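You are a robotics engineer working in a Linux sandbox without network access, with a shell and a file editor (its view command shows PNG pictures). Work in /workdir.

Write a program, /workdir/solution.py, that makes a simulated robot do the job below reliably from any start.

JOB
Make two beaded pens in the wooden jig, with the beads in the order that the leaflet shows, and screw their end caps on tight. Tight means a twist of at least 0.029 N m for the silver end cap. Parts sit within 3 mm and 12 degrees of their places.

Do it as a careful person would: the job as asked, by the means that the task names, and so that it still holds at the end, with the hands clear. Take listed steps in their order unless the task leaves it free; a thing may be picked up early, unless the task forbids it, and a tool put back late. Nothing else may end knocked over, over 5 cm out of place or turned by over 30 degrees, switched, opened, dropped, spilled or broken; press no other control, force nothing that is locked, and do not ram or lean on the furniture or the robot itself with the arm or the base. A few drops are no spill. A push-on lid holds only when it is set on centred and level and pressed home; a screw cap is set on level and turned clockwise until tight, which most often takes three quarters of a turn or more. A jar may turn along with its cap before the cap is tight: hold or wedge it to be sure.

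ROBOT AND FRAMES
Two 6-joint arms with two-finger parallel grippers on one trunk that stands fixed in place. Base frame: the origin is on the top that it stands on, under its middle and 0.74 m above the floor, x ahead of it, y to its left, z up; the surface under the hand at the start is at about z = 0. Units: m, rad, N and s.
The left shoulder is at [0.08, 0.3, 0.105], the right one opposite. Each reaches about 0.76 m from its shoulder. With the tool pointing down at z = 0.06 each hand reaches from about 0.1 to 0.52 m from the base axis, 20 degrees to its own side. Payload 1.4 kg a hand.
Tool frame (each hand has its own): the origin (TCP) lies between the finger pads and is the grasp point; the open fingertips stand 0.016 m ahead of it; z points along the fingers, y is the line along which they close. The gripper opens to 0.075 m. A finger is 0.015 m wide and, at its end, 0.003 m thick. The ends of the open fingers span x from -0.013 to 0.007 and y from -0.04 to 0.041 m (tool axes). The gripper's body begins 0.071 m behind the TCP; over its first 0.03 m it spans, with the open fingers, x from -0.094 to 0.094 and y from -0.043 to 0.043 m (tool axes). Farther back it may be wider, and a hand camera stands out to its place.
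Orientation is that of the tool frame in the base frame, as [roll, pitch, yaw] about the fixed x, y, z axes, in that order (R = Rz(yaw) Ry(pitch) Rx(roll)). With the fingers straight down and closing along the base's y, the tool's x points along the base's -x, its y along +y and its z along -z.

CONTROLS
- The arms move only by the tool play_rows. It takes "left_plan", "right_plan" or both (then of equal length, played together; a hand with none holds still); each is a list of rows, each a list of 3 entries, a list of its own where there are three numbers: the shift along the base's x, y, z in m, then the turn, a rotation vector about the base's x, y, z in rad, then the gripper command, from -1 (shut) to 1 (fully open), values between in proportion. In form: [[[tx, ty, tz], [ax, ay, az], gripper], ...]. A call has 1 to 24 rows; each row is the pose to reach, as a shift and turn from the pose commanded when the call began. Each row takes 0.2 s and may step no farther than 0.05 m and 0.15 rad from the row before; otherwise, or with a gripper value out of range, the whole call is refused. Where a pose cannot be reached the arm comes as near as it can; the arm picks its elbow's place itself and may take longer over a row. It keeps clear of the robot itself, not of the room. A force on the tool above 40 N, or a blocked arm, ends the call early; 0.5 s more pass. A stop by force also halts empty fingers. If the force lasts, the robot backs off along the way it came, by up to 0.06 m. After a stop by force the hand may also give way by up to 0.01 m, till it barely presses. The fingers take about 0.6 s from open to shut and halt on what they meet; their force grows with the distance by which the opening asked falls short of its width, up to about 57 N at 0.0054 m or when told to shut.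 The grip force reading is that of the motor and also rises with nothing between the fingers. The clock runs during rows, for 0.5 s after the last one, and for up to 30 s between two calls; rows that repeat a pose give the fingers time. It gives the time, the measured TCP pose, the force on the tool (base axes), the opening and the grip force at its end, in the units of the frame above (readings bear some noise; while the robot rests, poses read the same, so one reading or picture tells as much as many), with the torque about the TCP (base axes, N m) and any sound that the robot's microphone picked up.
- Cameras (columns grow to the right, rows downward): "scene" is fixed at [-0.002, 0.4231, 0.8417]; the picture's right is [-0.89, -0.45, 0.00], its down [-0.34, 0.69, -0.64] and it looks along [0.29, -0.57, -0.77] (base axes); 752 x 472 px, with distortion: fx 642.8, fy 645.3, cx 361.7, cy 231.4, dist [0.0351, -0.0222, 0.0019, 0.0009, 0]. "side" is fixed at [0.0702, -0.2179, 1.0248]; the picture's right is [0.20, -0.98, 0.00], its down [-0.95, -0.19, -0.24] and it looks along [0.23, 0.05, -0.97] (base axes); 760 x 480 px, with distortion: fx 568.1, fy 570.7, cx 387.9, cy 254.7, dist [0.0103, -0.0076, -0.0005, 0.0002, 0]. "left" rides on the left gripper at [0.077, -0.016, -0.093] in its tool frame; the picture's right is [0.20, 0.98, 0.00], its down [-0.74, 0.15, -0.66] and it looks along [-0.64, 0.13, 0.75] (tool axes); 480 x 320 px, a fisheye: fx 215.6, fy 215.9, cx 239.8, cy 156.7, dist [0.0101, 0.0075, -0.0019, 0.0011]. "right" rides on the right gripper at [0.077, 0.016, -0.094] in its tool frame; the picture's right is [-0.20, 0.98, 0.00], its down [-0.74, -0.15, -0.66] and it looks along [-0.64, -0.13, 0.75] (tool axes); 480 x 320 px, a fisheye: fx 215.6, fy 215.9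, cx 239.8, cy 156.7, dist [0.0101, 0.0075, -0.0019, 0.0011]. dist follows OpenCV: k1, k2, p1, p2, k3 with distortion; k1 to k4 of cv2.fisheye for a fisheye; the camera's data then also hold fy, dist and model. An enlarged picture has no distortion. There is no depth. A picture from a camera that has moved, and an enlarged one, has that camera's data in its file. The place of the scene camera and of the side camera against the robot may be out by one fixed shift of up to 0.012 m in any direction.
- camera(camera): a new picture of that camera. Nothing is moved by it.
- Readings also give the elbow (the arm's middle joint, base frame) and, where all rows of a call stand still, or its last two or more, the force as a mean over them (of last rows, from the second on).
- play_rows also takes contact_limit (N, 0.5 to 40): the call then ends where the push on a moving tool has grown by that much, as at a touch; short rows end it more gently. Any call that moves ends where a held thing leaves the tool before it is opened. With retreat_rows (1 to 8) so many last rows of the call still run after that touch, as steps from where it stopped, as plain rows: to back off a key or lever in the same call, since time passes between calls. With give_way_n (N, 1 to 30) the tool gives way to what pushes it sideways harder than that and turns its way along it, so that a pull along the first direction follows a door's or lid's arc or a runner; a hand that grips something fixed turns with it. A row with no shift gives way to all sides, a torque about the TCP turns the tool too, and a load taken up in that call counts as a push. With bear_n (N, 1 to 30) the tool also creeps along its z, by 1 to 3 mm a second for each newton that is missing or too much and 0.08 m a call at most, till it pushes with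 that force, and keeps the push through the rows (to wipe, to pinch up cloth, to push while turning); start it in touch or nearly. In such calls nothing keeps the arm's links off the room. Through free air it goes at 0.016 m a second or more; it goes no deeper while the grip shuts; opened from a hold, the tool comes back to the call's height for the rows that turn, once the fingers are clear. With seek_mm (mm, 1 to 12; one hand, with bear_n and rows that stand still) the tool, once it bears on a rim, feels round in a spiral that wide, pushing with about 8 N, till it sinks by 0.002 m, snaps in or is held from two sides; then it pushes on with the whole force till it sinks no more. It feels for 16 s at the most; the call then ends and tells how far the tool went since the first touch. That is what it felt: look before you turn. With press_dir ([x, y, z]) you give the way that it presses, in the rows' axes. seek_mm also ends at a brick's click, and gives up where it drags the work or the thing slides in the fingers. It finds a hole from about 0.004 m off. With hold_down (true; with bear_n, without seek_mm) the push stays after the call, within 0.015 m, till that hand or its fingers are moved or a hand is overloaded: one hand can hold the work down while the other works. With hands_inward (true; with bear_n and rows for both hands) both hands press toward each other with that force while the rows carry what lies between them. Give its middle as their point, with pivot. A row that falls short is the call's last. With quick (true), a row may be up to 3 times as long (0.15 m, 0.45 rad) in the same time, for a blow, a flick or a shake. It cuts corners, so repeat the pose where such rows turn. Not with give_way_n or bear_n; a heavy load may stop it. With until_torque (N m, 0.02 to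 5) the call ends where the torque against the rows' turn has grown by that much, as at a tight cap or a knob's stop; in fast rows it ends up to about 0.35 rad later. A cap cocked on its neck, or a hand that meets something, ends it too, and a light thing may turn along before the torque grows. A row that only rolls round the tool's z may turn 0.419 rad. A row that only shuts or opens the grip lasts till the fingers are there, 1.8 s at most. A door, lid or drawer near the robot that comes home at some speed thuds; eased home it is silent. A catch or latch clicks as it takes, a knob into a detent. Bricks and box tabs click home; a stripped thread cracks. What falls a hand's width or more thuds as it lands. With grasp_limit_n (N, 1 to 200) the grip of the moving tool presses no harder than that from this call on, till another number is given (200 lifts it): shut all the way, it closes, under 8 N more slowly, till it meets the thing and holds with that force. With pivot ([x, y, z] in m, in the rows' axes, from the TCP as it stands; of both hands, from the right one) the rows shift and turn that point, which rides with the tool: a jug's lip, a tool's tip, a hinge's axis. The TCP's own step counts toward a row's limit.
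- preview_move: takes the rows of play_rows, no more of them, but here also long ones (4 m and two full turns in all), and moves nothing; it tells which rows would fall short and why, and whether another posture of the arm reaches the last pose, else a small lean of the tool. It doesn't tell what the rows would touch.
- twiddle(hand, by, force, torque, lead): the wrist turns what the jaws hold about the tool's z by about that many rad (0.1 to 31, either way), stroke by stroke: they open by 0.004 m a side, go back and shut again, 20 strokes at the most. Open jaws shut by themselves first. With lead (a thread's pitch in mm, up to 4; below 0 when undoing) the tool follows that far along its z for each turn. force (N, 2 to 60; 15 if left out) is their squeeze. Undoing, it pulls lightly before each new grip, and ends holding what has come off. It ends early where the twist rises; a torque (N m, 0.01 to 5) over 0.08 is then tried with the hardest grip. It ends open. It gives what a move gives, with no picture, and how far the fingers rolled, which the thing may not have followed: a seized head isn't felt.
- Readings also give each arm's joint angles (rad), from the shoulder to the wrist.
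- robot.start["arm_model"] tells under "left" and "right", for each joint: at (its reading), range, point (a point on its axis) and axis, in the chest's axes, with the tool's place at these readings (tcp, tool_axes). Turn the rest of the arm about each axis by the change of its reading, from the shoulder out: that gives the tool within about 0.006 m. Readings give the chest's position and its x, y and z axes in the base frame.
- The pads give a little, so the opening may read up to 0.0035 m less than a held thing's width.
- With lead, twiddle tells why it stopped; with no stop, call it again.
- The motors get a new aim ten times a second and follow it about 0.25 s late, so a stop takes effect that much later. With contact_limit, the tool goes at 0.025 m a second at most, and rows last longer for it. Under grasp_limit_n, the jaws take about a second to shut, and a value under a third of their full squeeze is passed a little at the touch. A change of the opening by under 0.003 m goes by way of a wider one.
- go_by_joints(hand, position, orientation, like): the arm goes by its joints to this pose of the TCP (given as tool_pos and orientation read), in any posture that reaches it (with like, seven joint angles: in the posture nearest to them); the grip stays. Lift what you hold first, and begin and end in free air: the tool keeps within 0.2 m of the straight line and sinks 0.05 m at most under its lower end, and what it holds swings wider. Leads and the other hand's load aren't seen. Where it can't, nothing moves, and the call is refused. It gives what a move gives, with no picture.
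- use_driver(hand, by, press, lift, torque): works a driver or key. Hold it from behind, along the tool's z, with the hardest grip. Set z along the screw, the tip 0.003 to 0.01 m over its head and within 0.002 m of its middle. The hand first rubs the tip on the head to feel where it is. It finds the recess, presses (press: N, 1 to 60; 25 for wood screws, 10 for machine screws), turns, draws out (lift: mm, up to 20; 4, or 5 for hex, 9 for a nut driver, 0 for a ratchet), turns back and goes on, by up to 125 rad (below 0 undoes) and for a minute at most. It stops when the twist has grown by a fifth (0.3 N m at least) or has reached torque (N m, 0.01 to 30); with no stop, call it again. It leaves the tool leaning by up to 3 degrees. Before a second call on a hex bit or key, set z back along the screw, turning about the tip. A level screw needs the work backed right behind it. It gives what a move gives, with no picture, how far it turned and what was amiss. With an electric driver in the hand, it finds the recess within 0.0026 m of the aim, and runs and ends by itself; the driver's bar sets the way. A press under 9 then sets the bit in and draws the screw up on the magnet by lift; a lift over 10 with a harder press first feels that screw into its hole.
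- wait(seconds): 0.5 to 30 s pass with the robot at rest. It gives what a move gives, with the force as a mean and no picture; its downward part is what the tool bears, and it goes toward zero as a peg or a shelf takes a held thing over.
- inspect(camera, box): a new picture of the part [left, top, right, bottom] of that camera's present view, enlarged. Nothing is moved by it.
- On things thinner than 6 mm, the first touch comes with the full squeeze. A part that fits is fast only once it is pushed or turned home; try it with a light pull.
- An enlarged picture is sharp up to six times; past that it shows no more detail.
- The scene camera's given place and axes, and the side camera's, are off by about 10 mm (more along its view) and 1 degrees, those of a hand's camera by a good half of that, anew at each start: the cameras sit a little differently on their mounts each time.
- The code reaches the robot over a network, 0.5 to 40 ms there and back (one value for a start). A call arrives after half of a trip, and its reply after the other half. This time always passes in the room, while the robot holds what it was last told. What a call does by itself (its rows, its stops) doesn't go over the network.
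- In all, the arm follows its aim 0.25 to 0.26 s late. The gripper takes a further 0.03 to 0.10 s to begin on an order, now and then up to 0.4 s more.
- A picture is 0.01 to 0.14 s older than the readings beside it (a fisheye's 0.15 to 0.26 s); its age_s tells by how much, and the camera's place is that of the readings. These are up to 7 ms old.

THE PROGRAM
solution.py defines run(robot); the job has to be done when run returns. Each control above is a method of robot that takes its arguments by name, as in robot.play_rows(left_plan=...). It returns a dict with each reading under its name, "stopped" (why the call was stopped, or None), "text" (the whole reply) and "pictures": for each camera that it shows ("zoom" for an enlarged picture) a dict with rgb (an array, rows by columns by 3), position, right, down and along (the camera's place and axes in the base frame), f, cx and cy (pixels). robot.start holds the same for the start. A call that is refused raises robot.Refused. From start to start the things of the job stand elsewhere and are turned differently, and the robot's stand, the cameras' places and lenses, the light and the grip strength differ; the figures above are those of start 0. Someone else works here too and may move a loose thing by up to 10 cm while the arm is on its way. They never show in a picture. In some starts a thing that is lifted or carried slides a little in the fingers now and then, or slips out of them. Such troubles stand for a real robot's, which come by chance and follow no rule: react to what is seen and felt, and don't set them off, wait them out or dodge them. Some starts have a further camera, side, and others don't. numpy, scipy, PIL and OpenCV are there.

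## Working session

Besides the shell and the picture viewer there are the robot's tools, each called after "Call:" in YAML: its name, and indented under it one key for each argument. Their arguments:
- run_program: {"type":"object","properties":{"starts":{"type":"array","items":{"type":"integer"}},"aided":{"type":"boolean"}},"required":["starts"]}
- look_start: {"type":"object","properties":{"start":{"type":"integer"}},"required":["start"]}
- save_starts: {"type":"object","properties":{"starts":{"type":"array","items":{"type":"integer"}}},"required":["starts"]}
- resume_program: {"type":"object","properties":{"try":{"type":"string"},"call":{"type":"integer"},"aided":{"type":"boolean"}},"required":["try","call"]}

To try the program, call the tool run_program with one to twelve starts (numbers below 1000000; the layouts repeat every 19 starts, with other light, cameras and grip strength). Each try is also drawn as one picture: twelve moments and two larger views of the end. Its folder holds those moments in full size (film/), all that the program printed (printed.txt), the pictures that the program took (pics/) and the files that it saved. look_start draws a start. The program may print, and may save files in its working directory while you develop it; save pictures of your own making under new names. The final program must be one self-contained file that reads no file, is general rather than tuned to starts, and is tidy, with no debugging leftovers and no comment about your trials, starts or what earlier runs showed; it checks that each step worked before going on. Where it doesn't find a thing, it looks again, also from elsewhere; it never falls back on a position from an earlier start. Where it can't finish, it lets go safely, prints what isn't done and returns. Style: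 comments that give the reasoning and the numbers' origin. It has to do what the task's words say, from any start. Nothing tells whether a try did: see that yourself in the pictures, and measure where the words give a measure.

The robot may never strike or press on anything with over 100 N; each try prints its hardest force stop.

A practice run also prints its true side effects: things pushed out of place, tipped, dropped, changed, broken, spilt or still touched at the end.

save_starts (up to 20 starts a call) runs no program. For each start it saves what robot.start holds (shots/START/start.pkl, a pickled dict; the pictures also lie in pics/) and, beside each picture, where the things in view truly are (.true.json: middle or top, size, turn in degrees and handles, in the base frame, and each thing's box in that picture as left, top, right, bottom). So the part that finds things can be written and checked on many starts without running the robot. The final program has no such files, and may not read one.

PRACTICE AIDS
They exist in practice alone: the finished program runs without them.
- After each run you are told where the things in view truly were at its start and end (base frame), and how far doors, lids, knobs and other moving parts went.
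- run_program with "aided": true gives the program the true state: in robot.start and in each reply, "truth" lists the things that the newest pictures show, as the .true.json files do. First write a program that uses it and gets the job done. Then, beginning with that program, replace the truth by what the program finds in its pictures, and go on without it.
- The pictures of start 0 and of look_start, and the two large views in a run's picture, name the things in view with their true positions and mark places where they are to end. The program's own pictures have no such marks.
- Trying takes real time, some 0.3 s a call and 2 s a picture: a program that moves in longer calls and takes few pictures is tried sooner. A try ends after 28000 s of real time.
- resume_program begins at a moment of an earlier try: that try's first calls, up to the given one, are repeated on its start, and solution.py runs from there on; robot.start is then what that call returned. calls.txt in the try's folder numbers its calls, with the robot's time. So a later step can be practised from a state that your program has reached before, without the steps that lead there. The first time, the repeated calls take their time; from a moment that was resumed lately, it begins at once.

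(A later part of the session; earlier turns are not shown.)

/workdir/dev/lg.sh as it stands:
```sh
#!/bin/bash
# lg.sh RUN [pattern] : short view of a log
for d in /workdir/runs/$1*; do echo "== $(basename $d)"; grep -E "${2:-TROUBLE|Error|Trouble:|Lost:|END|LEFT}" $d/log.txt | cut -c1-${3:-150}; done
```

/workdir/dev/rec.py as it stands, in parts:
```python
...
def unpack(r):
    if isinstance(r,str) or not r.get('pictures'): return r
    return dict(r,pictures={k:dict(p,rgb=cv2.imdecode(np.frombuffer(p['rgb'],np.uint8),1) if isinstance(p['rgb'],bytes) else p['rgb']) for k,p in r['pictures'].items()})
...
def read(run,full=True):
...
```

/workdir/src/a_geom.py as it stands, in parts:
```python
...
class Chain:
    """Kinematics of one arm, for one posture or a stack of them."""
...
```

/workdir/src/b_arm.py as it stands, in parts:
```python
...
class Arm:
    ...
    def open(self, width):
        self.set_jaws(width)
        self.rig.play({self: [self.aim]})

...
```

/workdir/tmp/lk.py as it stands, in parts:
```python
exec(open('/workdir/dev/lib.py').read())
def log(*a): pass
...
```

View /workdir/tmp/m.png

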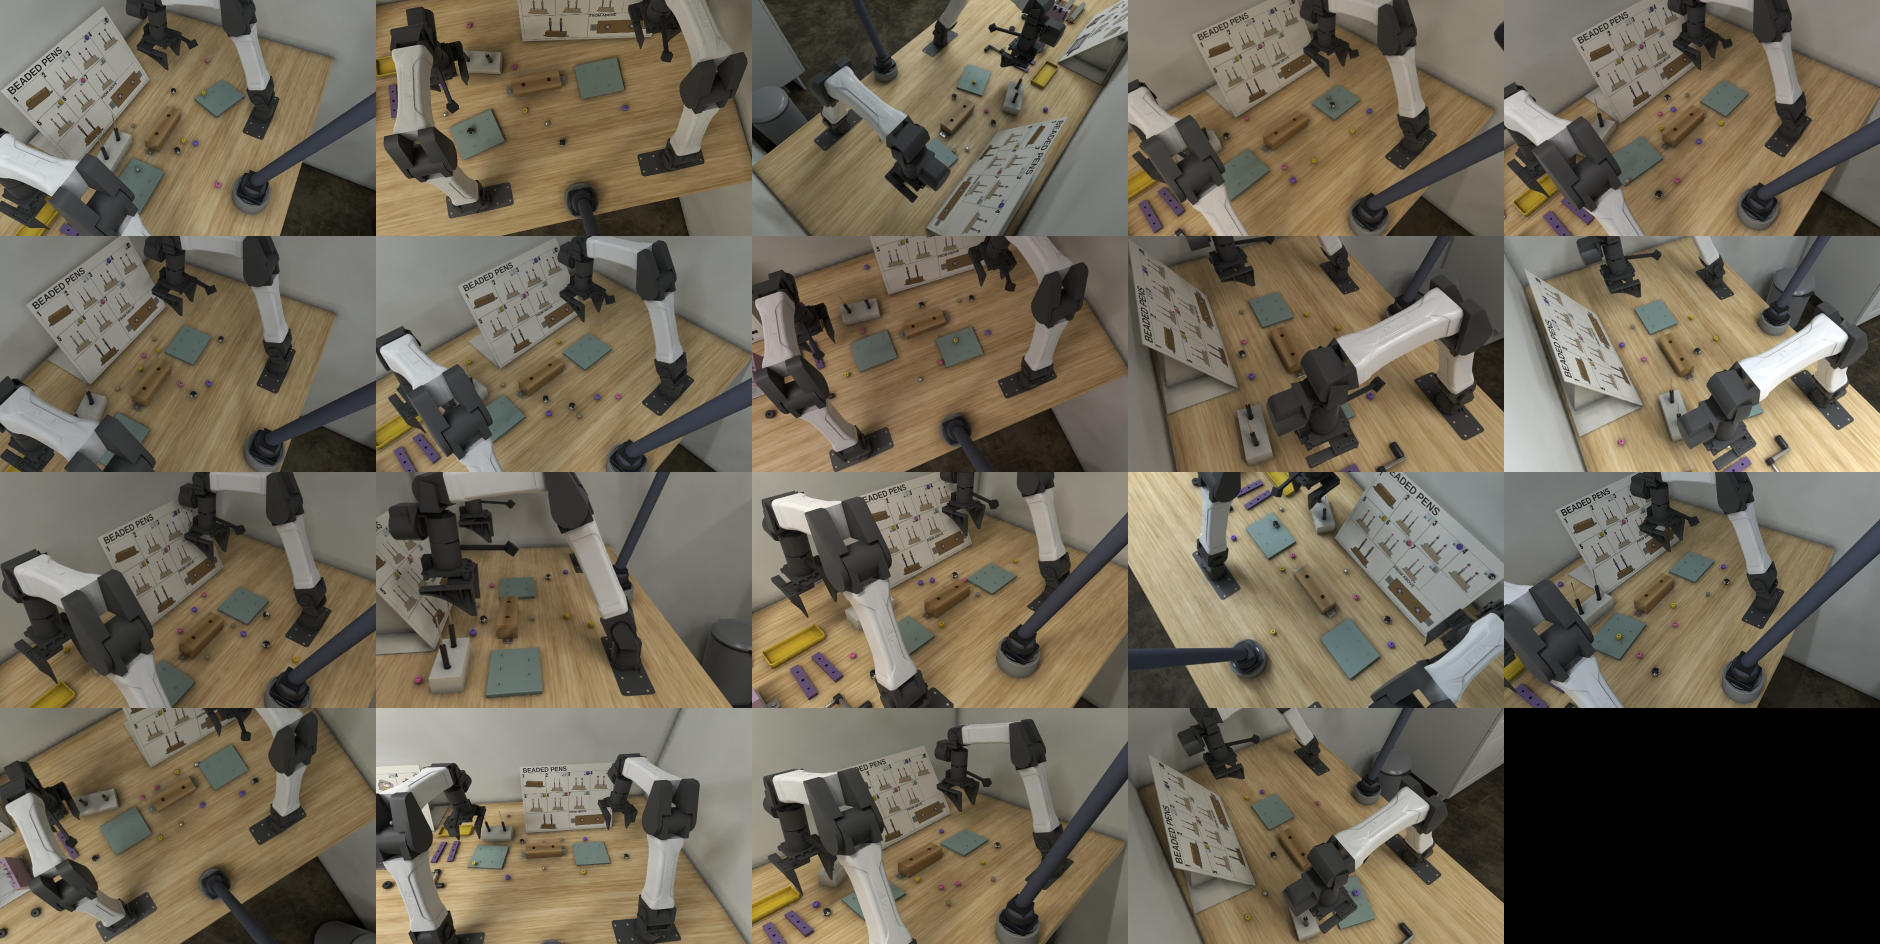

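Call:
run_program:
  starts: [135,140,143,146]

```text
start 135: the program ran to its end; ended at 1125 s after 917 calls; force stops 0; side effects: none; picture: runs/045_start135/film.png
truly, at the start (base frame, m): pen blank middle [0.483, 0.256, 0.082], turned -70.0 degrees; purple round bead middle [0.616, 0.264, 0.008], turned -115.0 degrees; black daisy bead middle [0.491, 0.081, 0.009], turned 81.0 degrees; yellow drum bead middle [0.326, 0.191, 0.017], turned -151.0 degrees; pink round bead middle [0.443, 0.109, 0.007], turned -141.0 degrees; pen blank middle [0.506, 0.188, 0.082], turned -70.0 degrees; purple round bead middle [0.183, -0.159, 0.008], turned -56.0 degrees; black daisy bead middle [0.303, 0.084, 0.009], turned 143.0 degrees; yellow drum bead middle [0.386, -0.292, 0.007], turned 84.0 degrees; pink round bead middle [0.211, -0.235, 0.007], turned -69.0 degrees; silver end cap middle [0.479, -0.071, 0.007], turned 84.0 degrees; silver end cap middle [0.448, -0.108, 0.007], turned -5.0 degrees; bearing cover middle [0.415, 0.4, 0.005], turned -87.0 degrees; pen blank rack middle [0.494, 0.222, 0.02], turned -70.0 degrees; bead board middle [0.315, 0.21, 0.008], turned -73.0 degrees; bead board middle [0.412, -0.183, 0.008], turned -96.0 degrees
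truly, at the end (base frame, m): pen blank middle [0.375, 0.05, 0.082], turned -155.0 degrees; purple round bead middle [0.375, 0.05, 0.1], turned -137.0 degrees; black daisy bead middle [0.375, 0.05, 0.117], turned 66.0 degrees; yellow drum bead middle [0.375, 0.05, 0.133], turned -177.0 degrees; pink round bead middle [0.375, -0.031, 0.146], turned -129.0 degrees; pen blank middle [0.375, -0.03, 0.082], turned -146.0 degrees; purple round bead middle [0.375, -0.03, 0.1], turned -43.0 degrees; black daisy bead middle [0.376, -0.03, 0.117], turned 137.0 degrees; yellow drum bead middle [0.375, -0.03, 0.133], turned 125.0 degrees; pink round bead middle [0.375, 0.049, 0.146], turned -38.0 degrees; silver end cap middle [0.376, -0.031, 0.159], turned 3.0 degrees; silver end cap middle [0.375, 0.05, 0.159], turned 114.0 degrees; crank handle middle [0.287, 0.421, 0.009], turned -90.0 degrees; bead board middle [0.315, 0.21, 0.008], turned -73.0 degrees; bearing cover middle [0.415, 0.4, 0.005], turned -87.0 degrees; bead board middle [0.413, -0.183, 0.008], turned -96.0 degrees
Both pens are made.

start 140: the program ran to its end; ended at 1518 s after 1623 calls; force stops 0; side effects: none; picture: runs/045_start140/film.png
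truly, at the start (base frame, m): pen blank middle [0.513, 0.19, 0.082], turned -97.0 degrees; purple round bead middle [0.684, 0.076, 0.008], turned 151.0 degrees; black daisy bead middle [0.456, -0.062, 0.009], turned -132.0 degrees; yellow drum bead middle [0.306, 0.272, 0.007], turned -145.0 degrees; pink round bead middle [0.44, 0.173, 0.007], turned -115.0 degrees; pen blank middle [0.501, 0.119, 0.082], turned -97.0 degrees; purple round bead middle [0.264, -0.245, 0.008], turned -8.0 degrees; black daisy bead middle [0.412, -0.245, 0.009], turned 28.0 degrees; yellow drum bead middle [0.277, -0.122, 0.017], turned 33.0 degrees; pink round bead middle [0.227, -0.044, 0.008], turned 93.0 degrees; silver end cap middle [0.197, 0.043, 0.007], turned 153.0 degrees; silver end cap middle [0.419, -0.201, 0.007], turned 141.0 degrees; bearing cover middle [0.415, 0.35, 0.005], turned -87.0 degrees; bearing cover middle [0.415, 0.41, 0.005], turned -93.0 degrees; crank handle middle [0.287, 0.371, 0.009], turned -90.0 degrees; bead board middle [0.355, 0.16, 0.008], turned -90.0 degrees
truly, at the end (base frame, m): pen blank middle [0.375, -0.08, 0.082], turned -91.0 degrees; purple round bead middle [0.375, -0.001, 0.101], turned 108.0 degrees; black daisy bead middle [0.377, -0.001, 0.117], turned 176.0 degrees; yellow drum bead middle [0.377, -0.002, 0.133], turned 177.0 degrees; pink round bead middle [0.374, -0.079, 0.147], turned -166.0 degrees; pen blank middle [0.376, -0.001, 0.082], turned -149.0 degrees; purple round bead middle [0.374, -0.08, 0.101], turned 54.0 degrees; black daisy bead middle [0.374, -0.08, 0.117], turned 60.0 degrees; yellow drum bead middle [0.375, -0.08, 0.133], turned 21.0 degrees; pink round bead middle [0.039, 0.02, 0.007], turned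 165.0 degrees; silver end cap middle [0.197, 0.043, 0.007], turned 153.0 degrees; silver end cap middle [0.419, -0.201, 0.007], turned 141.0 degrees; crank handle middle [0.287, 0.371, 0.009], turned -90.0 degrees; bearing cover middle [0.415, 0.35, 0.005], turned -87.0 degrees; bead board middle [0.355, 0.16, 0.008], turned -90.0 degrees; bead board middle [0.254, -0.129, 0.008], turned -91.0 degrees
solution.py:1251: RuntimeWarning: invalid value encountered in scalar divide
  log("axis", scores[0] / scores[1:].max(), axes[scores[1:].argmax() + 1])
Trouble: the pink bead is not where it was seen
Trouble: the pink bead is not where it was seen
Trouble: no pink bead is to be seen
Trouble: the pink bead is not where it was seen
Trouble: no pink bead is to be seen
Trouble: the pink bead is not where it was seen
Trouble: no pink bead is to be seen
Trouble: the pink bead is not where it was seen
Trouble: no pink bead is to be seen
Trouble: the pink bead is not where it was seen
Trouble: no pink bead is to be seen
Trouble: the pink bead is not where it was seen
Trouble: no pink bead is to be seen
Trouble: the pink bead is not where it was seen
Not done: a pen lacks its end cap; a pen lacks its pink bead; a pen lacks its end cap

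start 143: the program ran to its end; ended at 1037 s after 834 calls; force stops 0; side effects: none; picture: runs/045_start143/film.png
truly, at the start (base frame, m): pen blank middle [0.432, 0.194, 0.082], turned -115.0 degrees; purple round bead middle [0.189, -0.129, 0.008], turned 35.0 degrees; black daisy bead middle [0.119, -0.133, 0.009], turned -157.0 degrees; yellow drum bead middle [0.543, 0.232, 0.007], turned -37.0 degrees; pink round bead middle [0.342, -0.022, 0.007], turned -136.0 degrees; pen blank middle [0.399, 0.13, 0.082], turned -115.0 degrees; purple round bead middle [0.364, -0.122, 0.008], turned -23.0 degrees; black daisy bead middle [0.174, -0.241, 0.01], turned -43.0 degrees; yellow drum bead middle [0.034, -0.134, 0.007], turned 86.0 degrees; pink round bead middle [0.384, -0.202, 0.007], turned -123.0 degrees; silver end cap middle [0.222, 0.006, 0.007], turned -48.0 degrees; silver end cap middle [0.231, -0.139, 0.007], turned 115.0 degrees; catch tray middle [0.43, 0.375, 0.009], turned -90.0 degrees; bearing cover middle [0.315, 0.35, 0.005], turned -87.0 degrees; pen blank rack middle [0.415, 0.163, 0.02], turned -115.0 degrees; leaflet middle [0.518, -0.167, 0.133], turned -90.0 degrees
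truly, at the end (base frame, m): pen blank middle [0.275, 0.0, 0.082], turned -156.0 degrees; purple round bead middle [0.275, 0.0, 0.1], turned 50.0 degrees; black daisy bead middle [0.276, -0.08, 0.117], turned -129.0 degrees; yellow drum bead middle [0.276, -0.08, 0.133], turned -88.0 degrees; pink round bead middle [0.276, -0.081, 0.146], turned 145.0 degrees; pen blank middle [0.275, -0.08, 0.082], turned -154.0 degrees; purple round bead middle [0.275, -0.08, 0.101], turned -20.0 degrees; black daisy bead middle [0.275, 0.0, 0.117], turned 14.0 degrees; yellow drum bead middle [0.275, 0.0, 0.133], turned -51.0 degrees; pink round bead middle [0.275, 0.0, 0.146], turned -90.0 degrees; silver end cap middle [0.275, 0.0, 0.159], turned -41.0 degrees; silver end cap middle [0.276, -0.08, 0.159], turned -59.0 degrees; bead board middle [0.255, -0.24, 0.008], turned -90.0 degrees; crank handle middle [0.187, 0.371, 0.009], turned -90.0 degrees; bearing cover middle [0.315, 0.35, 0.005], turned -87.0 degrees; bearing cover middle [0.315, 0.41, 0.005], turned -93.0 degrees
Both pens are made.

start 146: the program ran to its end; ended at 429 s after 283 calls; force stops 0; side effects: pen blank is still touched; picture: runs/045_start146/film.png
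truly, at the start (base frame, m): pen blank middle [0.471, 0.302, 0.082], turned -113.0 degrees; purple round bead middle [0.167, 0.367, 0.008], turned 45.0 degrees; black daisy bead middle [0.307, 0.326, 0.019], turned -162.0 degrees; yellow drum bead middle [0.235, 0.18, 0.007], turned 14.0 degrees; pink round bead middle [0.289, 0.2, 0.007], turned -110.0 degrees; pen blank middle [0.441, 0.237, 0.082], turned -113.0 degrees; purple round bead middle [0.357, -0.203, 0.008], turned -74.0 degrees; black daisy bead middle [0.398, -0.14, 0.009], turned -13.0 degrees; yellow drum bead middle [0.1, 0.026, 0.007], turned -82.0 degrees; pink round bead middle [0.367, -0.031, 0.007], turned -88.0 degrees; silver end cap middle [0.359, 0.371, 0.006], turned -87.0 degrees; silver end cap middle [0.396, 0.056, 0.007], turned -153.0 degrees; pen blank rack middle [0.456, 0.27, 0.02], turned -113.0 degrees; bead board middle [0.273, 0.306, 0.008], turned -90.0 degrees; bearing cover middle [0.315, 0.45, 0.005], turned -87.0 degrees; catch tray middle [0.43, 0.475, 0.009], turned -90.0 degrees
truly, at the end (base frame, m): pen blank middle [0.279, 0.099, 0.108], turned -151.0 degrees; purple round bead middle [0.167, 0.367, 0.008], turned 45.0 degrees; black daisy bead middle [0.307, 0.326, 0.019], turned -162.0 degrees; yellow drum bead middle [0.235, 0.18, 0.007], turned 14.0 degrees; pink round bead middle [0.289, 0.2, 0.007], turned -110.0 degrees; pen blank middle [0.274, 0.021, 0.082], turned -150.0 degrees; purple round bead middle [0.357, -0.203, 0.008], turned -74.0 degrees; black daisy bead middle [0.398, -0.14, 0.009], turned -13.0 degrees; yellow drum bead middle [0.1, 0.026, 0.007], turned -82.0 degrees; pink round bead middle [0.367, -0.031, 0.007], turned -88.0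 degrees; silver end cap middle [0.359, 0.371, 0.006], turned -87.0 degrees; silver end cap middle [0.396, 0.056, 0.007], turned -153.0 degrees; bead board middle [0.273, 0.306, 0.008], turned -90.0 degrees; bead board middle [0.255, -0.14, 0.008], turned -90.0 degrees; pen blank rack middle [0.455, 0.27, 0.02], turned -113.0 degrees; leaflet middle [0.543, -0.033, 0.133], turned -88.0 degrees
Trouble: the blank does not go into the jig
Trouble: the blank does not go into the jig
Trouble: the blank does not go into the jig
Trouble: the blank does not go into the jig
Trouble: the blank does not go into the jig
Trouble: the left arm finds no free way
Trouble: the left arm finds no free way
Trouble: the left arm finds no free way
Trouble: the left arm finds no free way
Trouble: the left arm finds no free way
Trouble: the left arm finds no free way
Trouble: the left arm finds no free way
Trouble: the left arm finds no free way
Trouble: the left arm finds no free way
Trouble: the left arm finds no free way
Trouble: the left arm finds no free way
Trouble: the left arm finds no free way
Trouble: the left arm finds no free way
Trouble: the left arm finds no free way
Trouble: the left arm finds no free way
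Trouble: the left arm finds no free way
Trouble: the left arm finds no free way
Trouble: the left arm finds no free way
Trouble: the left arm finds no free way
Trouble: the left arm finds no free way
Trouble: the left arm finds no free way
Trouble: the left arm finds no free way
Trouble: the left arm finds no free way
Trouble: the left arm finds no free way
Trouble: the left arm finds no free way
Not done: a blank is not in the jig; a pen lacks its purple bead; a pen lacks its daisy bead; a pen lacks its yellow bead; a pen lacks its pink bead; a pen lacks its end cap
```

```bash
cd /workdir; head -70 runs/045_start146/log.txt | cut -c1-170
```

```text
0/0s f0 STEP first_survey
53/41s f6 chart pur358,-201 pur169,367 dai402,-140 dai312,328 yel236,181 yel103,29 pin368,-31 pin291,200 end364,376 end400,58 [444.0 238.0 5.0] [474.0 304.0 5.0]
53/41s f6 STEP fetch_blank
57/52s f7 blank 0.867 [3.6 1.5 -0.5]
60/56s f7 width 0.0098
61/58s f7 STEP seat_blank
69/67s f9 pen 0.944 0.757 [-3.5 5.0 26.0] [3.4 1.8 1000.0] [277.5 20.2 42.4]
75/70s f11 pen 0.959 0.769 [-2.0 1.9 12.4] [8.2 -13.8 999.9] [277.5 20.6 42.2]
79/78s f11 rub [0.2 0.2 -8.4]
80/80s f11 pushed [0.4 -0.3 0.3] [0.4 0.0 1.6]
85/84s f13 seated 0.893 [0.0 -0.2 0.1]
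85/84s f13 STEP fetch_blank
89/88s f14 blank 0.885 [0.8 1.3 0.1]
92/92s f14 width 0.01
93/94s f14 STEP seat_blank
101/101s f16 pen 0.88 0.913 [-2.8 3.6 27.3] [22.8 -14.5 999.6] [278.3 100.7 41.8]
107/105s f18 pen 0.906 0.827 [-1.5 0.8 15.4] [12.0 -4.8 999.9] [278.1 101.2 41.9]
111/113s f18 rub [3.2 -2.1 -3.7]
115/121s f18 rub [5.0 -3.2 -0.5]
119/129s f18 rub [7.0 -4.3 -0.7]
123/138s f18 rub [7.2 -4.2 -0.7]
123/138s f18 TROUBLE the blank does not go into the jig
123/138s f18 STEP seat_blank
131/143s f20 pen 0.902 0.906 [-8.3 6.7 28.5] [131.7 -86.9 987.5] [278.1 101.0 41.9]
135/145s f22 pen 0.909 0.862 [-0.7 -0.5 17.2] [14.3 -5.2 999.9] [278.1 100.8 42.0]
139/154s f22 rub [4.4 -2.0 0.3]
143/162s f22 rub [6.8 -4.1 -0.6]
147/170s f22 rub [7.0 -4.2 -0.3]
151/179s f22 rub [6.8 -5.2 -0.4]
151/179s f22 TROUBLE the blank does not go into the jig
151/179s f22 STEP seat_blank
157/183s f24 pen 0.9 0.894 [-5.9 7.0 27.5] [132.5 -91.2 987.0] [277.8 100.7 41.9]
161/185s f26 pen 0.904 0.827 [-0.8 -0.3 16.6] [15.6 9.3 999.8] [277.8 100.6 42.1]
165/194s f26 rub [7.5 -4.2 0.6]
169/202s f26 rub [6.9 -4.0 1.3]
173/211s f26 rub [7.9 -4.5 1.0]
177/219s f26 rub [6.9 -4.2 -0.7]
177/219s f26 TROUBLE the blank does not go into the jig
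177/219s f26 STEP seat_blank
183/223s f28 pen 0.824 0.84 [-7.9 7.4 28.0] [124.0 -85.3 988.6] [277.9 100.4 42.3]
187/226s f30 pen 0.915 0.864 [-0.6 1.0 14.0] [17.0 -6.6 999.8] [278.1 100.0 42.2]
191/234s f30 rub [6.2 -3.2 -0.3]
195/243s f30 rub [6.4 -4.0 2.4]
199/251s f30 rub [6.8 -3.9 2.5]
203/260s f30 rub [6.6 -3.6 -0.2]
203/260s f30 TROUBLE the blank does not go into the jig
203/260s f30 STEP seat_blank
209/264s f32 pen 0.805 0.743 [-7.4 7.8 26.8] [115.2 -88.3 989.4] [278.1 99.5 42.5]
215/268s f34 pen 0.908 0.943 [0.2 0.1 16.0] [26.2 -11.7 999.6] [278.1 99.4 42.7]
219/276s f34 rub [5.3 -2.8 2.0]
223/285s f34 rub [5.3 -2.6 4.9]
227/293s f34 rub [4.8 -2.4 1.9]
231/302s f34 rub [5.0 -2.7 1.1]
231/302s f34 TROUBLE the blank does not go into the jig
231/302s f34 STEP seat_blank
233/307s f34 TROUBLE the left arm finds no free way
233/307s f34 STEP seat_blank
235/311s f34 TROUBLE the left arm finds no free way
235/311s f34 STEP seat_blank
237/316s f34 TROUBLE the left arm finds no free way
237/316s f34 STEP seat_blank
239/321s f34 TROUBLE the left arm finds no free way
239/321s f34 STEP seat_blank
241/326s f34 TROUBLE the left arm finds no free way
241/326s f34 STEP seat_blank
243/331s f34 TROUBLE the left arm finds no free way
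243/331s f34 STEP seat_blank
245/336s f34 TROUBLE the left arm finds no free way
245/336s f34 STEP seat_blank
247/341s f34 TROUBLE the left arm finds no free way
```

```bash
cd /workdir; dev/lg.sh 045_start135 ' cap | stroke' 130 | head -70; dev/lg.sh 045_start143 ' cap ' 130 | head -20
```

```text
== 045_start135
494/444s f106 strokes right 23 0.65
501/452s f107 cap 0 0.625 0.747 2.66 [-0.4 -0.5 1.0] [2.0 -0.7 9.4]
505/460s f107 stroke 0.0123 0.0123 [-0.6 -1.7 0.2]
510/467s f108 cap 0.306 0.579 0.731 2.45 [-2.3 -0.2 0.1] [2.9 -1.5 0.0]
514/476s f108 stroke 0.0116 0.0116 [0.1 0.1 0.2]
519/484s f109 cap 0.611 0.608 0.702 2.39 [-1.5 1.5 -0.0] [3.3 -2.3 0.7]
524/493s f109 stroke 0.0123 0.0122 [0.0 -0.0 -0.3]
529/500s f110 cap 0.917 0.575 0.724 2.24 [-0.2 1.0 -0.6] [1.3 -1.6 0.8]
533/509s f110 stroke 0.0118 0.0118 [-0.0 -0.1 -0.1]
538/517s f111 cap 1.22 0.595 0.727 2.02 [1.0 0.5 -0.4] [0.8 -0.2 0.7]
541/524s f111 stroke 0.012 0.0119 [-0.1 -0.6 0.0]
546/532s f112 cap 1.53 0.637 0.729 1.85 [-0.5 0.1 -0.1] [1.5 -0.9 1.3]
550/540s f112 stroke 0.0123 0.0123 [0.9 0.3 -1.3]
555/548s f113 cap 1.83 0.636 0.713 1.72 [0.0 1.1 -0.3] [1.2 -2.0 0.6]
559/556s f113 stroke 0.0118 0.0117 [0.8 -0.6 -0.3]
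564/564s f114 cap 2.14 0.619 0.702 1.4 [1.2 -0.8 -0.3] [0.9 -1.2 0.7]
567/571s f114 stroke 0.0121 0.0121 [0.1 -0.9 0.4]
572/579s f115 cap 2.44 0.659 0.706 1.26 [0.3 -0.1 0.0] [1.0 -0.8 1.3]
578/588s f115 stroke 0.0118 0.0118 [0.6 -1.9 0.9]
583/596s f116 cap 2.75 0.711 0.699 1.05 [0.1 -0.9 -0.2] [2.0 -0.1 1.7]
588/605s f116 stroke 0.0121 0.0121 [-0.7 -0.4 -0.9]
593/613s f117 cap 3.06 0.631 0.741 1.16 [-0.2 0.5 -0.0] [0.8 -1.8 0.8]
597/621s f117 stroke 0.0121 0.012 [0.1 -0.4 -0.8]
602/628s f118 cap 3.36 0.652 0.727 1.01 [0.2 0.9 -0.0] [1.7 -1.3 1.4]
606/637s f118 stroke 0.0118 0.0118 [0.8 -0.8 0.1]
611/645s f119 cap 3.67 0.662 0.724 0.814 [-0.7 -0.4 -0.3] [3.2 -0.7 2.2]
616/654s f119 stroke 0.0125 0.0125 [1.1 0.1 -0.2]
621/661s f120 cap 3.97 0.676 0.728 0.836 [0.8 0.1 -0.4] [1.6 0.2 1.5]
627/671s f120 stroke 0.0121 0.0115 [1.4 -1.5 2.6]
632/679s f121 cap 4.28 0.711 0.734 0.871 [-0.7 0.8 -0.1] [2.7 -0.8 0.5]
636/687s f121 stroke 0.0118 0.0117 [-0.4 -0.8 0.0]
641/694s f122 cap 4.58 0.639 0.753 0.731 [1.2 -1.9 0.2] [1.0 0.1 1.1]
645/703s f122 stroke 0.0116 0.0123 [-0.5 -0.8 -1.4]
650/710s f123 cap 4.89 0.653 0.729 0.73 [-1.1 0.5 0.1] [2.5 0.3 1.2]
656/720s f123 stroke 0.0121 0.0122 [-0.4 -0.6 -0.2]
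661/727s f124 cap 5.19 0.663 0.721 0.753 [0.7 -0.2 -0.3] [0.9 -1.0 1.9]
665/736s f124 stroke 0.0124 0.0119 [-0.4 -0.6 -1.2]
738/824s f138 strokes left 23 0.55
745/832s f139 cap 0 0.576 0.919 2.95 [3.3 -0.1 -3.2] [-0.2 1.1 13.7]
752/843s f139 stroke 0.0122 0.0122 [-0.3 1.7 -1.7]
757/851s f140 cap 0.306 0.54 0.796 2.47 [-0.2 0.7 -1.0] [-0.0 -0.7 1.3]
763/860s f140 stroke 0.0115 0.0115 [-0.7 0.0 -0.5]
768/868s f141 cap 0.611 0.593 0.795 2.35 [-0.1 1.2 -0.5] [0.3 -0.9 -0.9]
771/875s f141 stroke 0.0121 0.0121 [-0.3 0.6 -1.0]
776/883s f142 cap 0.917 0.589 0.792 2.24 [0.4 1.5 -0.3] [0.2 -2.3 0.5]
780/891s f142 stroke 0.0119 0.0119 [0.6 -0.1 -0.4]
785/899s f143 cap 1.22 0.62 0.793 2.14 [1.7 -0.1 -1.1] [-0.8 -0.1 0.6]
788/906s f143 stroke 0.0118 0.0118 [-0.1 -0.4 0.7]
793/914s f144 cap 1.53 0.638 0.789 1.99 [1.1 0.3 -0.6] [-0.9 -0.3 0.8]
796/921s f144 stroke 0.012 0.012 [-0.4 0.6 0.1]
801/929s f145 cap 1.83 0.551 0.801 1.76 [0.2 -0.1 -0.2] [-1.0 0.1 1.2]
807/939s f145 stroke 0.0117 0.0116 [-1.0 -1.2 1.6]
812/946s f146 cap 2.14 0.604 0.79 0.703 [-5.0 -1.2 1.5] [1.8 -1.5 1.0]
817/955s f146 stroke 0.012 0.012 [1.6 0.4 -0.3]
822/963s f147 cap 2.44 0.684 0.772 1.5 [2.6 0.7 -0.6] [-2.6 0.1 0.5]
826/971s f147 stroke 0.0119 0.0118 [-0.2 0.7 -1.0]
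831/979s f148 cap 2.75 0.712 0.8 1.38 [0.8 -0.7 -0.7] [-0.2 0.6 1.8]
837/989s f148 stroke 0.0116 0.0116 [-0.0 -0.4 0.4]
842/996s f149 cap 3.06 0.72 0.782 1.3 [1.2 0.9 -0.8] [-0.8 -0.9 0.3]
845/1004s f149 stroke 0.0123 0.0123 [-0.2 -0.1 -0.2]
850/1011s f150 cap 3.36 0.655 0.783 1.2 [1.3 1.2 -0.8] [-0.6 -1.0 0.9]
853/1019s f150 stroke 0.0116 0.0116 [-1.1 -0.4 0.6]
858/1026s f151 cap 3.67 0.64 0.778 1.04 [0.9 1.4 -0.9] [-0.8 -1.6 1.5]
863/1035s f151 stroke 0.0121 0.012 [0.1 -0.9 -1.4]
868/1043s f152 cap 3.97 0.716 0.779 0.895 [1.2 -0.9 -0.2] [-0.3 -0.3 1.2]
874/1053s f152 stroke 0.0122 0.0118 [-0.6 -0.6 1.3]
879/1061s f153 cap 4.28 0.65 0.793 -0.0126 [-3.9 -2.4 1.6] [-0.5 -0.1 1.2]
883/1069s f153 stroke 0.012 0.0114 [-0.0 1.4 -0.7]
888/1076s f154 cap 4.58 0.562 0.789 0.79 [-0.1 -0.0 0.4] [0.0 -1.4 0.9]
== 045_start143
491/460s f103 cap 0 0.651 0.91 3.07 [1.3 3.5 -1.3] [-0.9 -0.2 12.3]
500/476s f104 cap 0.306 0.672 0.924 2.76 [-1.0 0.3 -1.5] [0.8 -1.0 0.3]
508/491s f105 cap 0.611 0.643 0.932 2.55 [-0.9 0.4 -0.6] [0.9 -0.9 0.1]
516/505s f106 cap 0.917 0.691 0.915 2.4 [-0.2 0.7 -0.4] [-0.4 -0.9 0.0]
524/520s f107 cap 1.22 0.663 0.933 2.29 [0.3 2.0 -1.0] [-0.6 -1.2 0.3]
532/535s f108 cap 1.53 0.729 0.927 2.11 [0.1 0.7 -0.9] [-1.4 -0.8 0.1]
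541/550s f109 cap 1.83 0.682 0.944 1.76 [-0.9 0.3 -0.4] [0.4 -1.2 -0.7]
549/565s f110 cap 2.14 0.651 0.887 1.68 [0.3 0.8 -0.5] [-1.3 -0.4 -0.2]
557/580s f111 cap 2.44 0.669 0.832 1.6 [0.9 1.5 -0.6] [-1.6 -0.9 -0.1]
566/595s f112 cap 2.75 0.721 0.931 1.3 [-1.6 0.2 -0.6] [0.4 -1.2 -0.2]
574/610s f113 cap 3.06 0.646 0.897 1.24 [0.3 0.5 -0.5] [-0.1 -0.6 -0.0]
582/625s f114 cap 3.36 0.652 0.838 1.19 [-0.1 1.4 -0.4] [-0.5 -0.9 -0.9]
590/640s f115 cap 3.67 0.718 0.904 1.01 [0.5 0.9 -0.8] [-0.5 -1.0 0.6]
598/654s f116 cap 3.97 0.731 0.907 0.843 [0.1 -1.1 -0.5] [-0.1 0.2 0.6]
606/669s f117 cap 4.28 0.747 0.836 1.14 [-0.2 -0.5 0.4] [-0.8 -0.8 -1.0]
615/685s f118 cap 4.58 0.726 0.842 1.14 [0.2 -0.5 0.3] [-0.2 -0.5 -0.1]
623/699s f119 cap 4.89 0.675 0.898 1.05 [0.0 -0.3 0.2] [-1.2 -0.9 -0.7]
631/714s f120 cap 5.19 0.68 0.862 1.1 [0.4 -0.9 -0.1] [-1.6 -1.7 0.2]
677/762s f129 cap 0 0.713 0.939 1.91 [-1.4 2.1 0.8] [0.3 -2.7 11.1]
```

```bash
cd /workdir; grep -n -A60 'STEP fetch_part pink' runs/045_start140/log.txt | head -90 | cut -c1-190
```

```text
89:334/321s f71 STEP fetch_part pink bead
90-334/321s f71 pick [436.6 175.9 6.3] [0.0 0.0 1000.0] left 0.72 -0.349 0.55 True
91-339/326s f72 seen 0.802 0.5 True [1.9 0.5 2.3]
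92-342/329s f72 down [1.3 -0.2 -0.2]
93-343/331s f72 width 0.0158
94-344/332s f72 STEP thread
95-354/343s f74 rod 0.694 0.864 [-0.8 -2.3 4.2] [7.0 -0.2 16.7] [375.1 -76.3 158.9] [0.1 -0.2 0.4] [-0.0 0.1 -0.1]
96-364/349s f76 rod 0.69 0.859 [-0.5 0.6 5.4] [6.8 -0.1 16.6] [375.1 -76.6 159.1] [0.1 -0.1 0.2] [0.0 -0.0 0.0]
97-368/351s f78 dip [0.4 -0.4 -5.9] 0.691 [0.6 -0.9 -5.9] [-1.3 1.4 -1.9]
98-372/355s f79 on 0.703 [-0.6 0.5 1.0] True
99:372/355s f79 STEP fetch_part pink bead
100-372/355s f79 pick [225.8 -42.3 6.3] [0.0 0.0 1000.0] left 0.734 -1.4 0.55 True
101-377/360s f80 seen 0.747 -0.25 True [-0.1 0.3 3.0]
102-380/363s f81 seen 0.764 -0.25 True [0.3 -0.5 3.6]
103-396/381s f84 axis 0.74 [433.0 750.0 500.0]
104-396/381s f84 examined [433.0 750.0 500.0] 0.946 0.704 0.861
105:396/381s f84 STEP fetch_part pink bead
106-396/381s f84 pick [225.9 -43.6 7.9] [433.0 750.0 500.0] left 8.32 -2.09 0.66 False
107-403/391s f85 seen 0.815 0.329 True [2.0 0.8 0.4]
108-405/394s f85 down [1.1 -1.7 4.4]
109-406/395s f85 width 0.0145
110-407/397s f85 STEP put_down
111-407/397s f85 put [129.4 49.3 0.0] 1.61 -0.373 0
112:412/405s f85 STEP fetch_part pink bead
113-412/405s f85 pick [130.4 47.6 6.3] [0.0 0.0 1000.0] right 0.73 1.57 0.55 True
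114-419/413s f86 seen 0.0785 -0.25 False [7.2 -3.6 -5.3]
115-422/416s f87 seen 0.0833 -0.25 False [6.5 4.2 -1.9]
116-428/423s f88 axis nan [0.0 -707.1 707.1]
117-428/423s f88 examined [0.0 0.0 1000.0]
118-428/423s f88 TROUBLE the pink bead is not where it was seen
119-428/423s f88 STEP survey_again
120-512/491s f88 chart pin44,24 end196,44 end422,-198
121:512/491s f88 STEP fetch_part pink bead
122-512/491s f88 pick [44.0 24.0 6.3] [0.0 0.0 1000.0] right 52.5 0.175 -0.6 False
123-517/502s f89 seen 0.286 -0.25 False [-8.3 -7.1 -20.7]
124-518/502s f89 ASTRAY None [13.2 -31.0 -95.3 117.0 43.8 -11.6]
125-521/504s f90 seen 0.288 -0.25 False [-9.2 -7.6 -15.7]
126-526/513s f91 axis nan [0.0 -707.1 707.1]
127-526/513s f91 examined [0.0 0.0 1000.0]
128-526/513s f91 TROUBLE the pink bead is not where it was seen
129-526/513s f91 STEP survey_again
130-527/513s f91 may right hand would fall short: row 23 (row 23: joint 4 at its end (1 is at the shoulder); short by 0.01 m and 5.201 rad; another posture of the arm reaches the last pose)
131-611/586s f91 chart end196,44 end422,-198
132:611/586s f91 STEP fetch_part pink bead
133-611/586s f91 TROUBLE no pink bead is to be seen
134-611/586s f91 STEP survey_again
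135-695/657s f91 chart pin44,24 end196,44 end422,-198
136:695/657s f91 STEP fetch_part pink bead
137-695/657s f91 pick [44.0 24.0 6.3] [0.0 0.0 1000.0] right 52.5 0.175 -0.6 False
138-700/668s f92 seen 0.316 -0.25 False [-8.0 -7.5 -16.5]
139-703/670s f93 seen 0.312 -0.25 False [-7.4 -6.2 -0.9]
140-708/679s f94 axis nan [0.0 -707.1 707.1]
141-708/679s f94 examined [0.0 0.0 1000.0]
142-708/679s f94 TROUBLE the pink bead is not where it was seen
143-708/679s f94 STEP survey_again
144-709/679s f94 may right hand would fall short: row 23 (row 23: joint 4 at its end (1 is at the shoulder); short by 0.01 m and 5.201 rad; another posture of the arm reaches the last pose)
145-793/752s f94 chart end196,44 end422,-198
146:793/752s f94 STEP fetch_part pink bead
147-793/752s f94 TROUBLE no pink bead is to be seen
148-793/752s f94 STEP survey_again
149-877/824s f94 chart pin44,24 end196,44 end422,-198
150:877/824s f94 STEP fetch_part pink bead
151-877/824s f94 pick [44.0 24.0 6.3] [0.0 0.0 1000.0] right 52.5 0.175 -0.6 False
152-882/834s f95 seen 0.308 -0.25 False [-8.9 -6.9 -14.0]
153-885/836s f96 seen 0.303 -0.25 False [-4.7 -7.3 -14.6]
154-890/844s f97 axis nan [0.0 -707.1 707.1]
155-890/844s f97 examined [0.0 0.0 1000.0]
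156-890/844s f97 TROUBLE the pink bead is not where it was seen
157-890/844s f97 STEP survey_again
158-891/844s f97 may right hand would fall short: row 23 (row 23: joint 4 at its end (1 is at the shoulder); short by 0.01 m and 5.201 rad; another posture of the arm reaches the last pose)
159-975/917s f97 chart end196,44 end422,-198
160:975/917s f97 STEP fetch_part pink bead
161-975/917s f97 TROUBLE no pink bead is to be seen
162-975/917s f97 STEP survey_again
163-1059/989s f97 chart pin44,24 end196,44 end422,-198
164:1059/989s f97 STEP fetch_part pink bead
165-1059/989s f97 pick [44.0 24.0 6.3] [0.0 0.0 1000.0] right 52.5 0.175 -0.6 False
166-1064/1000s f98 seen 0.3 -0.25 False [-9.3 -6.6 -6.4]
167-1067/1002s f99 seen 0.298 -0.25 False [-5.6 -6.4 -0.4]
168-1072/1011s f100 axis nan [0.0 -707.1 707.1]
169-1072/1011s f100 examined [0.0 0.0 1000.0]
170-1072/1011s f100 TROUBLE the pink bead is not where it was seen
171-1072/1011s f100 STEP survey_again
172-1073/1011s f100 may right hand would fall short: row 23 (row 23: joint 4 at its end (1 is at the shoulder); short by 0.011 m and 5.253 rad; another posture of the arm reaches the last po
173-1157/1084s f100 chart end196,44 end422,-198
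174:1157/1084s f100 STEP fetch_part pink bead
175-1157/1084s f100 TROUBLE no pink bead is to be seen
176-1157/1084s f100 STEP survey_again
177-1241/1156s f100 chart pin44,24 end196,44 end422,-198
178:1241/1156s f100 STEP fetch_part pink bead
```

```bash
cd /workdir; cat dev/calls.py | head -20; python3 dev/calls.py 045_start146 104 116 | cut -c1-260; python3 - <<'EOF'
exec(open('/workdir/dev/lib.py').read())
L=read('045_start146',False); st=unpack(L[0]); c=Chain(st,'left'); print(c.low,c.high)
for i in range(105,117):
    n,k,r=L[i]
    if 'left_joint angles' in r: print(i,n,np.array(r['left_joint angles'])[Chain.JOINTS],r['left_contact_force'],r['text'][:150].replace('\n',' '))
EOF
ls runs/045_start146/film
```

```text
"""calls.py RUN a b : what the calls reported"""
import sys; sys.path.insert(0,'/workdir/dev')
from rec import *
log=read(sys.argv[1],False)[1:]
for n in range(int(sys.argv[2]),min(len(log),int(sys.argv[3]))):
    nm,k,r=log[n]
    if isinstance(r,str): print(n,nm,'REFUSED',r); continue
    if nm in('inspect','camera','wait'): continue
    s='left' if 'left_plan' in k or k.get('hand')=='left' else 'right'; pl=k.get(s+'_plan',[[[0,0,0],0,0]])
    print(n,s[0],len(pl),(np.array(pl[-1][0])*1000).round(1),r[s+'_tool_pos'],r[s+'_joint angles'],r[s+'_contact_force'],r[s+'_gripper_width'],[l[:230] for l in r['text'].split('\n') if not l.startswith(('left','right','chest','time'))])
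107 l 2 [  2.8   3.7 -15.8] [0.2855, 0.1159, 0.0874] [0.686, -0.384, 0.0, 2.4, 0.421, 1.625, 0.201] [-1.7, -0.5, 0.2] 0.0099 []
108 l 20 [ 3.2  6.5 -1.6] [0.2888, 0.1165, 0.0879] [0.66, -0.408, 0.0, 2.433, 0.37, 1.592, 0.187] [-1.6, 0.1, -0.1] 0.0099 []
109 l 4 [-6.3 -6.5 -2.2] [0.2867, 0.1129, 0.0858] [0.689, -0.386, 0.0, 2.417, 0.384, 1.621, 0.194] [2.9, -0.4, -0.7] 0.0099 []
110 l 4 [-1.4 -3.4 -3.2] [0.2838, 0.1107, 0.0815] [0.78, -0.414, 0.0, 2.475, 0.316, 1.758, 0.19] [0.0, -0.7, 0.4] 0.0099 []
111 l 2 [ 0.9 -4.8 12.6] [0.2827, 0.1068, 0.0907] [0.843, -0.351, 0.0, 2.372, 0.435, 1.847, 0.182] [-0.1, 0.0, -0.7] 0.0099 []
112 l 20 [ 7.7 -5.9 -6.7] [0.2875, 0.1045, 0.0848] [0.834, -0.309, 0.0, 2.361, 0.419, 1.843, 0.175] [-2.2, 1.9, -0.8] 0.0099 []
113 l 4 [-8.9 10.1 -1.2] [0.2861, 0.1064, 0.0865] [0.845, -0.342, 0.0, 2.388, 0.398, 1.866, 0.19] [1.7, -1.7, 0.3] 0.0099 []
114 l 4 [ 1.4  1.9 -4.8] [0.2859, 0.1108, 0.0845] [0.771, -0.421, 0.0, 2.475, 0.311, 1.754, 0.195] [0.6, -1.8, 2.3] 0.0099 []
115 l 1 [-0.9  5.6  9.5] [0.2846, 0.1169, 0.0912] [0.728, -0.489, 0.0, 2.508, 0.304, 1.716, 0.26] [0.4, -0.5, -0.5] 0.0099 []
[-2.58 -1.54  0.42 -1.54  0.03 -2.06] [3.02 2.06 3.05 1.54 3.11 2.06]
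105 wait [ 0.77 -0.43  2.39  0.45  1.75  0.19] [-0.3, 0.9, -0.6] time: 105.0 left_tool_pos: [0.2808, 0.1141, 0.101] left_orientation: [-3.138, 0.752, 2.632] left_contact_force: [-0.3, 0.9, -0.6] left_mean force: [-0
108 play_rows [ 0.69 -0.38  2.4   0.42  1.62  0.2 ] [-1.7, -0.5, 0.2] time: 106.3 left_tool_pos: [0.2855, 0.1159, 0.0874] left_orientation: [-3.025, 0.7, 2.719] left_contact_force: [-1.7, -0.5, 0.2] left_torque: [0.03, -
109 play_rows [ 0.66 -0.41  2.43  0.37  1.59  0.19] [-1.6, 0.1, -0.1] time: 110.8 left_tool_pos: [0.2888, 0.1165, 0.0879] left_orientation: [-2.992, 0.733, 2.735] left_contact_force: [-1.6, 0.1, -0.1] left_torque: [-0.11
110 play_rows [ 0.69 -0.39  2.42  0.38  1.62  0.19] [2.9, -0.4, -0.7] time: 112.1 left_tool_pos: [0.2867, 0.1129, 0.0858] left_orientation: [-3.021, 0.719, 2.711] left_contact_force: [2.9, -0.4, -0.7] left_torque: [-0.01
111 play_rows [ 0.78 -0.41  2.48  0.32  1.76  0.19] [0.0, -0.7, 0.4] time: 113.5 left_tool_pos: [0.2838, 0.1107, 0.0815] left_orientation: [3.14, 0.782, 2.627] left_contact_force: [0.0, -0.7, 0.4] left_torque: [0.04, -0
112 play_rows [ 0.84 -0.35  2.37  0.43  1.85  0.18] [-0.1, 0.0, -0.7] time: 114.4 left_tool_pos: [0.2827, 0.1068, 0.0907] left_orientation: [3.018, 0.725, 2.533] left_contact_force: [-0.1, 0.0, -0.7] left_torque: [-0.06,
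113 play_rows [ 0.83 -0.31  2.36  0.42  1.84  0.17] [-2.2, 1.9, -0.8] time: 118.9 left_tool_pos: [0.2875, 0.1045, 0.0848] left_orientation: [3.011, 0.707, 2.529] left_contact_force: [-2.2, 1.9, -0.8] left_torque: [0.08, 
114 play_rows [ 0.84 -0.34  2.39  0.4   1.87  0.19] [1.7, -1.7, 0.3] time: 120.2 left_tool_pos: [0.2861, 0.1064, 0.0865] left_orientation: [3.009, 0.738, 2.545] left_contact_force: [1.7, -1.7, 0.3] left_torque: [-0.06, 
115 play_rows [ 0.77 -0.42  2.48  0.31  1.75  0.2 ] [0.6, -1.8, 2.3] time: 121.5 left_tool_pos: [0.2859, 0.1108, 0.0845] left_orientation: [-3.13, 0.794, 2.646] left_contact_force: [0.6, -1.8, 2.3] left_torque: [0.08, 0
116 play_rows [ 0.73 -0.49  2.51  0.3   1.72  0.26] [0.4, -0.5, -0.5] time: 122.3 left_tool_pos: [0.2846, 0.1169, 0.0912] left_orientation: [-3.005, 0.82, 2.797] left_contact_force: [0.4, -0.5, -0.5] left_torque: [-0.05,
00_0s.png
01_23s.png
02_50s.png
03_77s.png
04_100s.png
05_127s.png
06_152s.png
07_191s.png
08_244s.png
09_307s.png
10_366s.png
11_429s.png
```

```bash
cd /workdir; ls runs/045_start140/film runs/045_start140; python3 dev/calls.py 045_start140 403 414 | cut -c1-300; cat dev/fm.py; python3 dev/fm.py 045_start140 5 360 82:92
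```

```text
runs/045_start140:
calls.txt
ck0053.pkl
ck0063.pkl
ck0086.pkl
ck0094.pkl
ck0117.pkl
ck0128.pkl
ck0148.pkl
ck0158.pkl
ck0163.pkl
ck0172.pkl
ck0195.pkl
ck0204.pkl
ck0229.pkl
ck0238.pkl
ck0270.pkl
ck0282.pkl
ck0302.pkl
ck0311.pkl
ck0334.pkl
ck0344.pkl
ck0372.pkl
ck0396.pkl
ck0407.pkl
ck0412.pkl
ck0428.pkl
ck0512.pkl
ck0526.pkl
ck0611.pkl
ck0695.pkl
ck0708.pkl
ck0793.pkl
ck0877.pkl
ck0890.pkl
ck0975.pkl
ck1059.pkl
ck1072.pkl
ck1157.pkl
ck1241.pkl
ck1254.pkl
ck1339.pkl
ck1423.pkl
ck1436.pkl
ck1521.pkl
ck1605.pkl
ck1618.pkl
film
film.png
fit
log.txt
log00.pkl
log01.pkl
log02.pkl
log03.pkl
pics
printed.txt
solution.py

runs/045_start140/film:
00_0s.png
01_50s.png
02_98s.png
03_155s.png
04_240s.png
05_372s.png
06_512s.png
07_670s.png
08_829s.png
09_1025s.png
10_1263s.png
11_1518s.png
403 l 2 [  1.8   0.5 -15.8] [0.2259, -0.0565, 0.0366] [0.977, 0.253, 0.0, 1.969, 0.517, 0.977, -1.033] [-0.3, -0.7, 1.0] 0.0299 []
404 l 3 [ -3.2  -1.2 -14.7] [0.2248, -0.0584, 0.0294] [0.981, 0.265, 0.0, 1.986, 0.478, 0.974, -1.026] [0.6, 2.1, 6.0] 0.03 []
405 l 1 [0. 0. 0.] [0.2254, -0.0594, 0.0276] [0.979, 0.265, 0.0, 2.0, 0.454, 0.97, -1.025] [0.6, 0.7, 3.6] 0.0145 []
406 l 5 [ 3.9 -1.5 63.6] [0.2262, -0.0573, 0.0752] [0.976, 0.202, 0.0, 1.876, 0.649, 0.97, -1.028] [-0.1, 1.2, -1.1] 0.0145 []
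"""montage of fit overlays: fm.py RUN|tmp cols size a:b|i ..."""
import sys,glob,cv2,numpy as np,os
d='/workdir/tmp/fit' if sys.argv[1]=='tmp' else glob.glob(f'/workdir/runs/{sys.argv[1]}*')[0]+'/fit'; cols=int(sys.argv[2]); H=int(sys.argv[3]); idx=[]
for a in sys.argv[4:]: idx+=range(*map(int,a.split(':'))) if ':' in a else [int(a)]
ims=[]
for i in idx:
    im=cv2.imread(f'{d}/{i:03d}.jpg')
    if im is None: continue
    im=cv2.resize(im,(H,H),interpolation=cv2.INTER_AREA) if im.shape[0]!=H or im.shape[1]!=H else im; im=(255*(im/255.)**0.8).astype(np.uint8); cv2.putText(im,str(i),(3,14),0,0.5,(0,255,255),1); ims.append(im)
ims+=[ims[0]*0]*(-len(ims)%cols); cv2.imwrite('/workdir/tmp/m.png',np.vstack([np.hstack(ims[i:i+cols]) for i in range(0,len(ims),cols)]))Traceback (most recent call last):
  File "/workdir/dev/calls.py", line 10, in <module>
    print(n,s[0],len(pl),(np.array(pl[-1][0])*1000).round(1),r[s+'_tool_pos'],r[s+'_joint angles'],r[s+'_contact_force'],r[s+'_gripper_width'],[l[:230] for l in r['text'].split('\n') if not l.startswith(('left','right','chest','time'))])
                                                             ~^^^^^^^^^^^^^^^
KeyError: 'left_tool_pos'
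```

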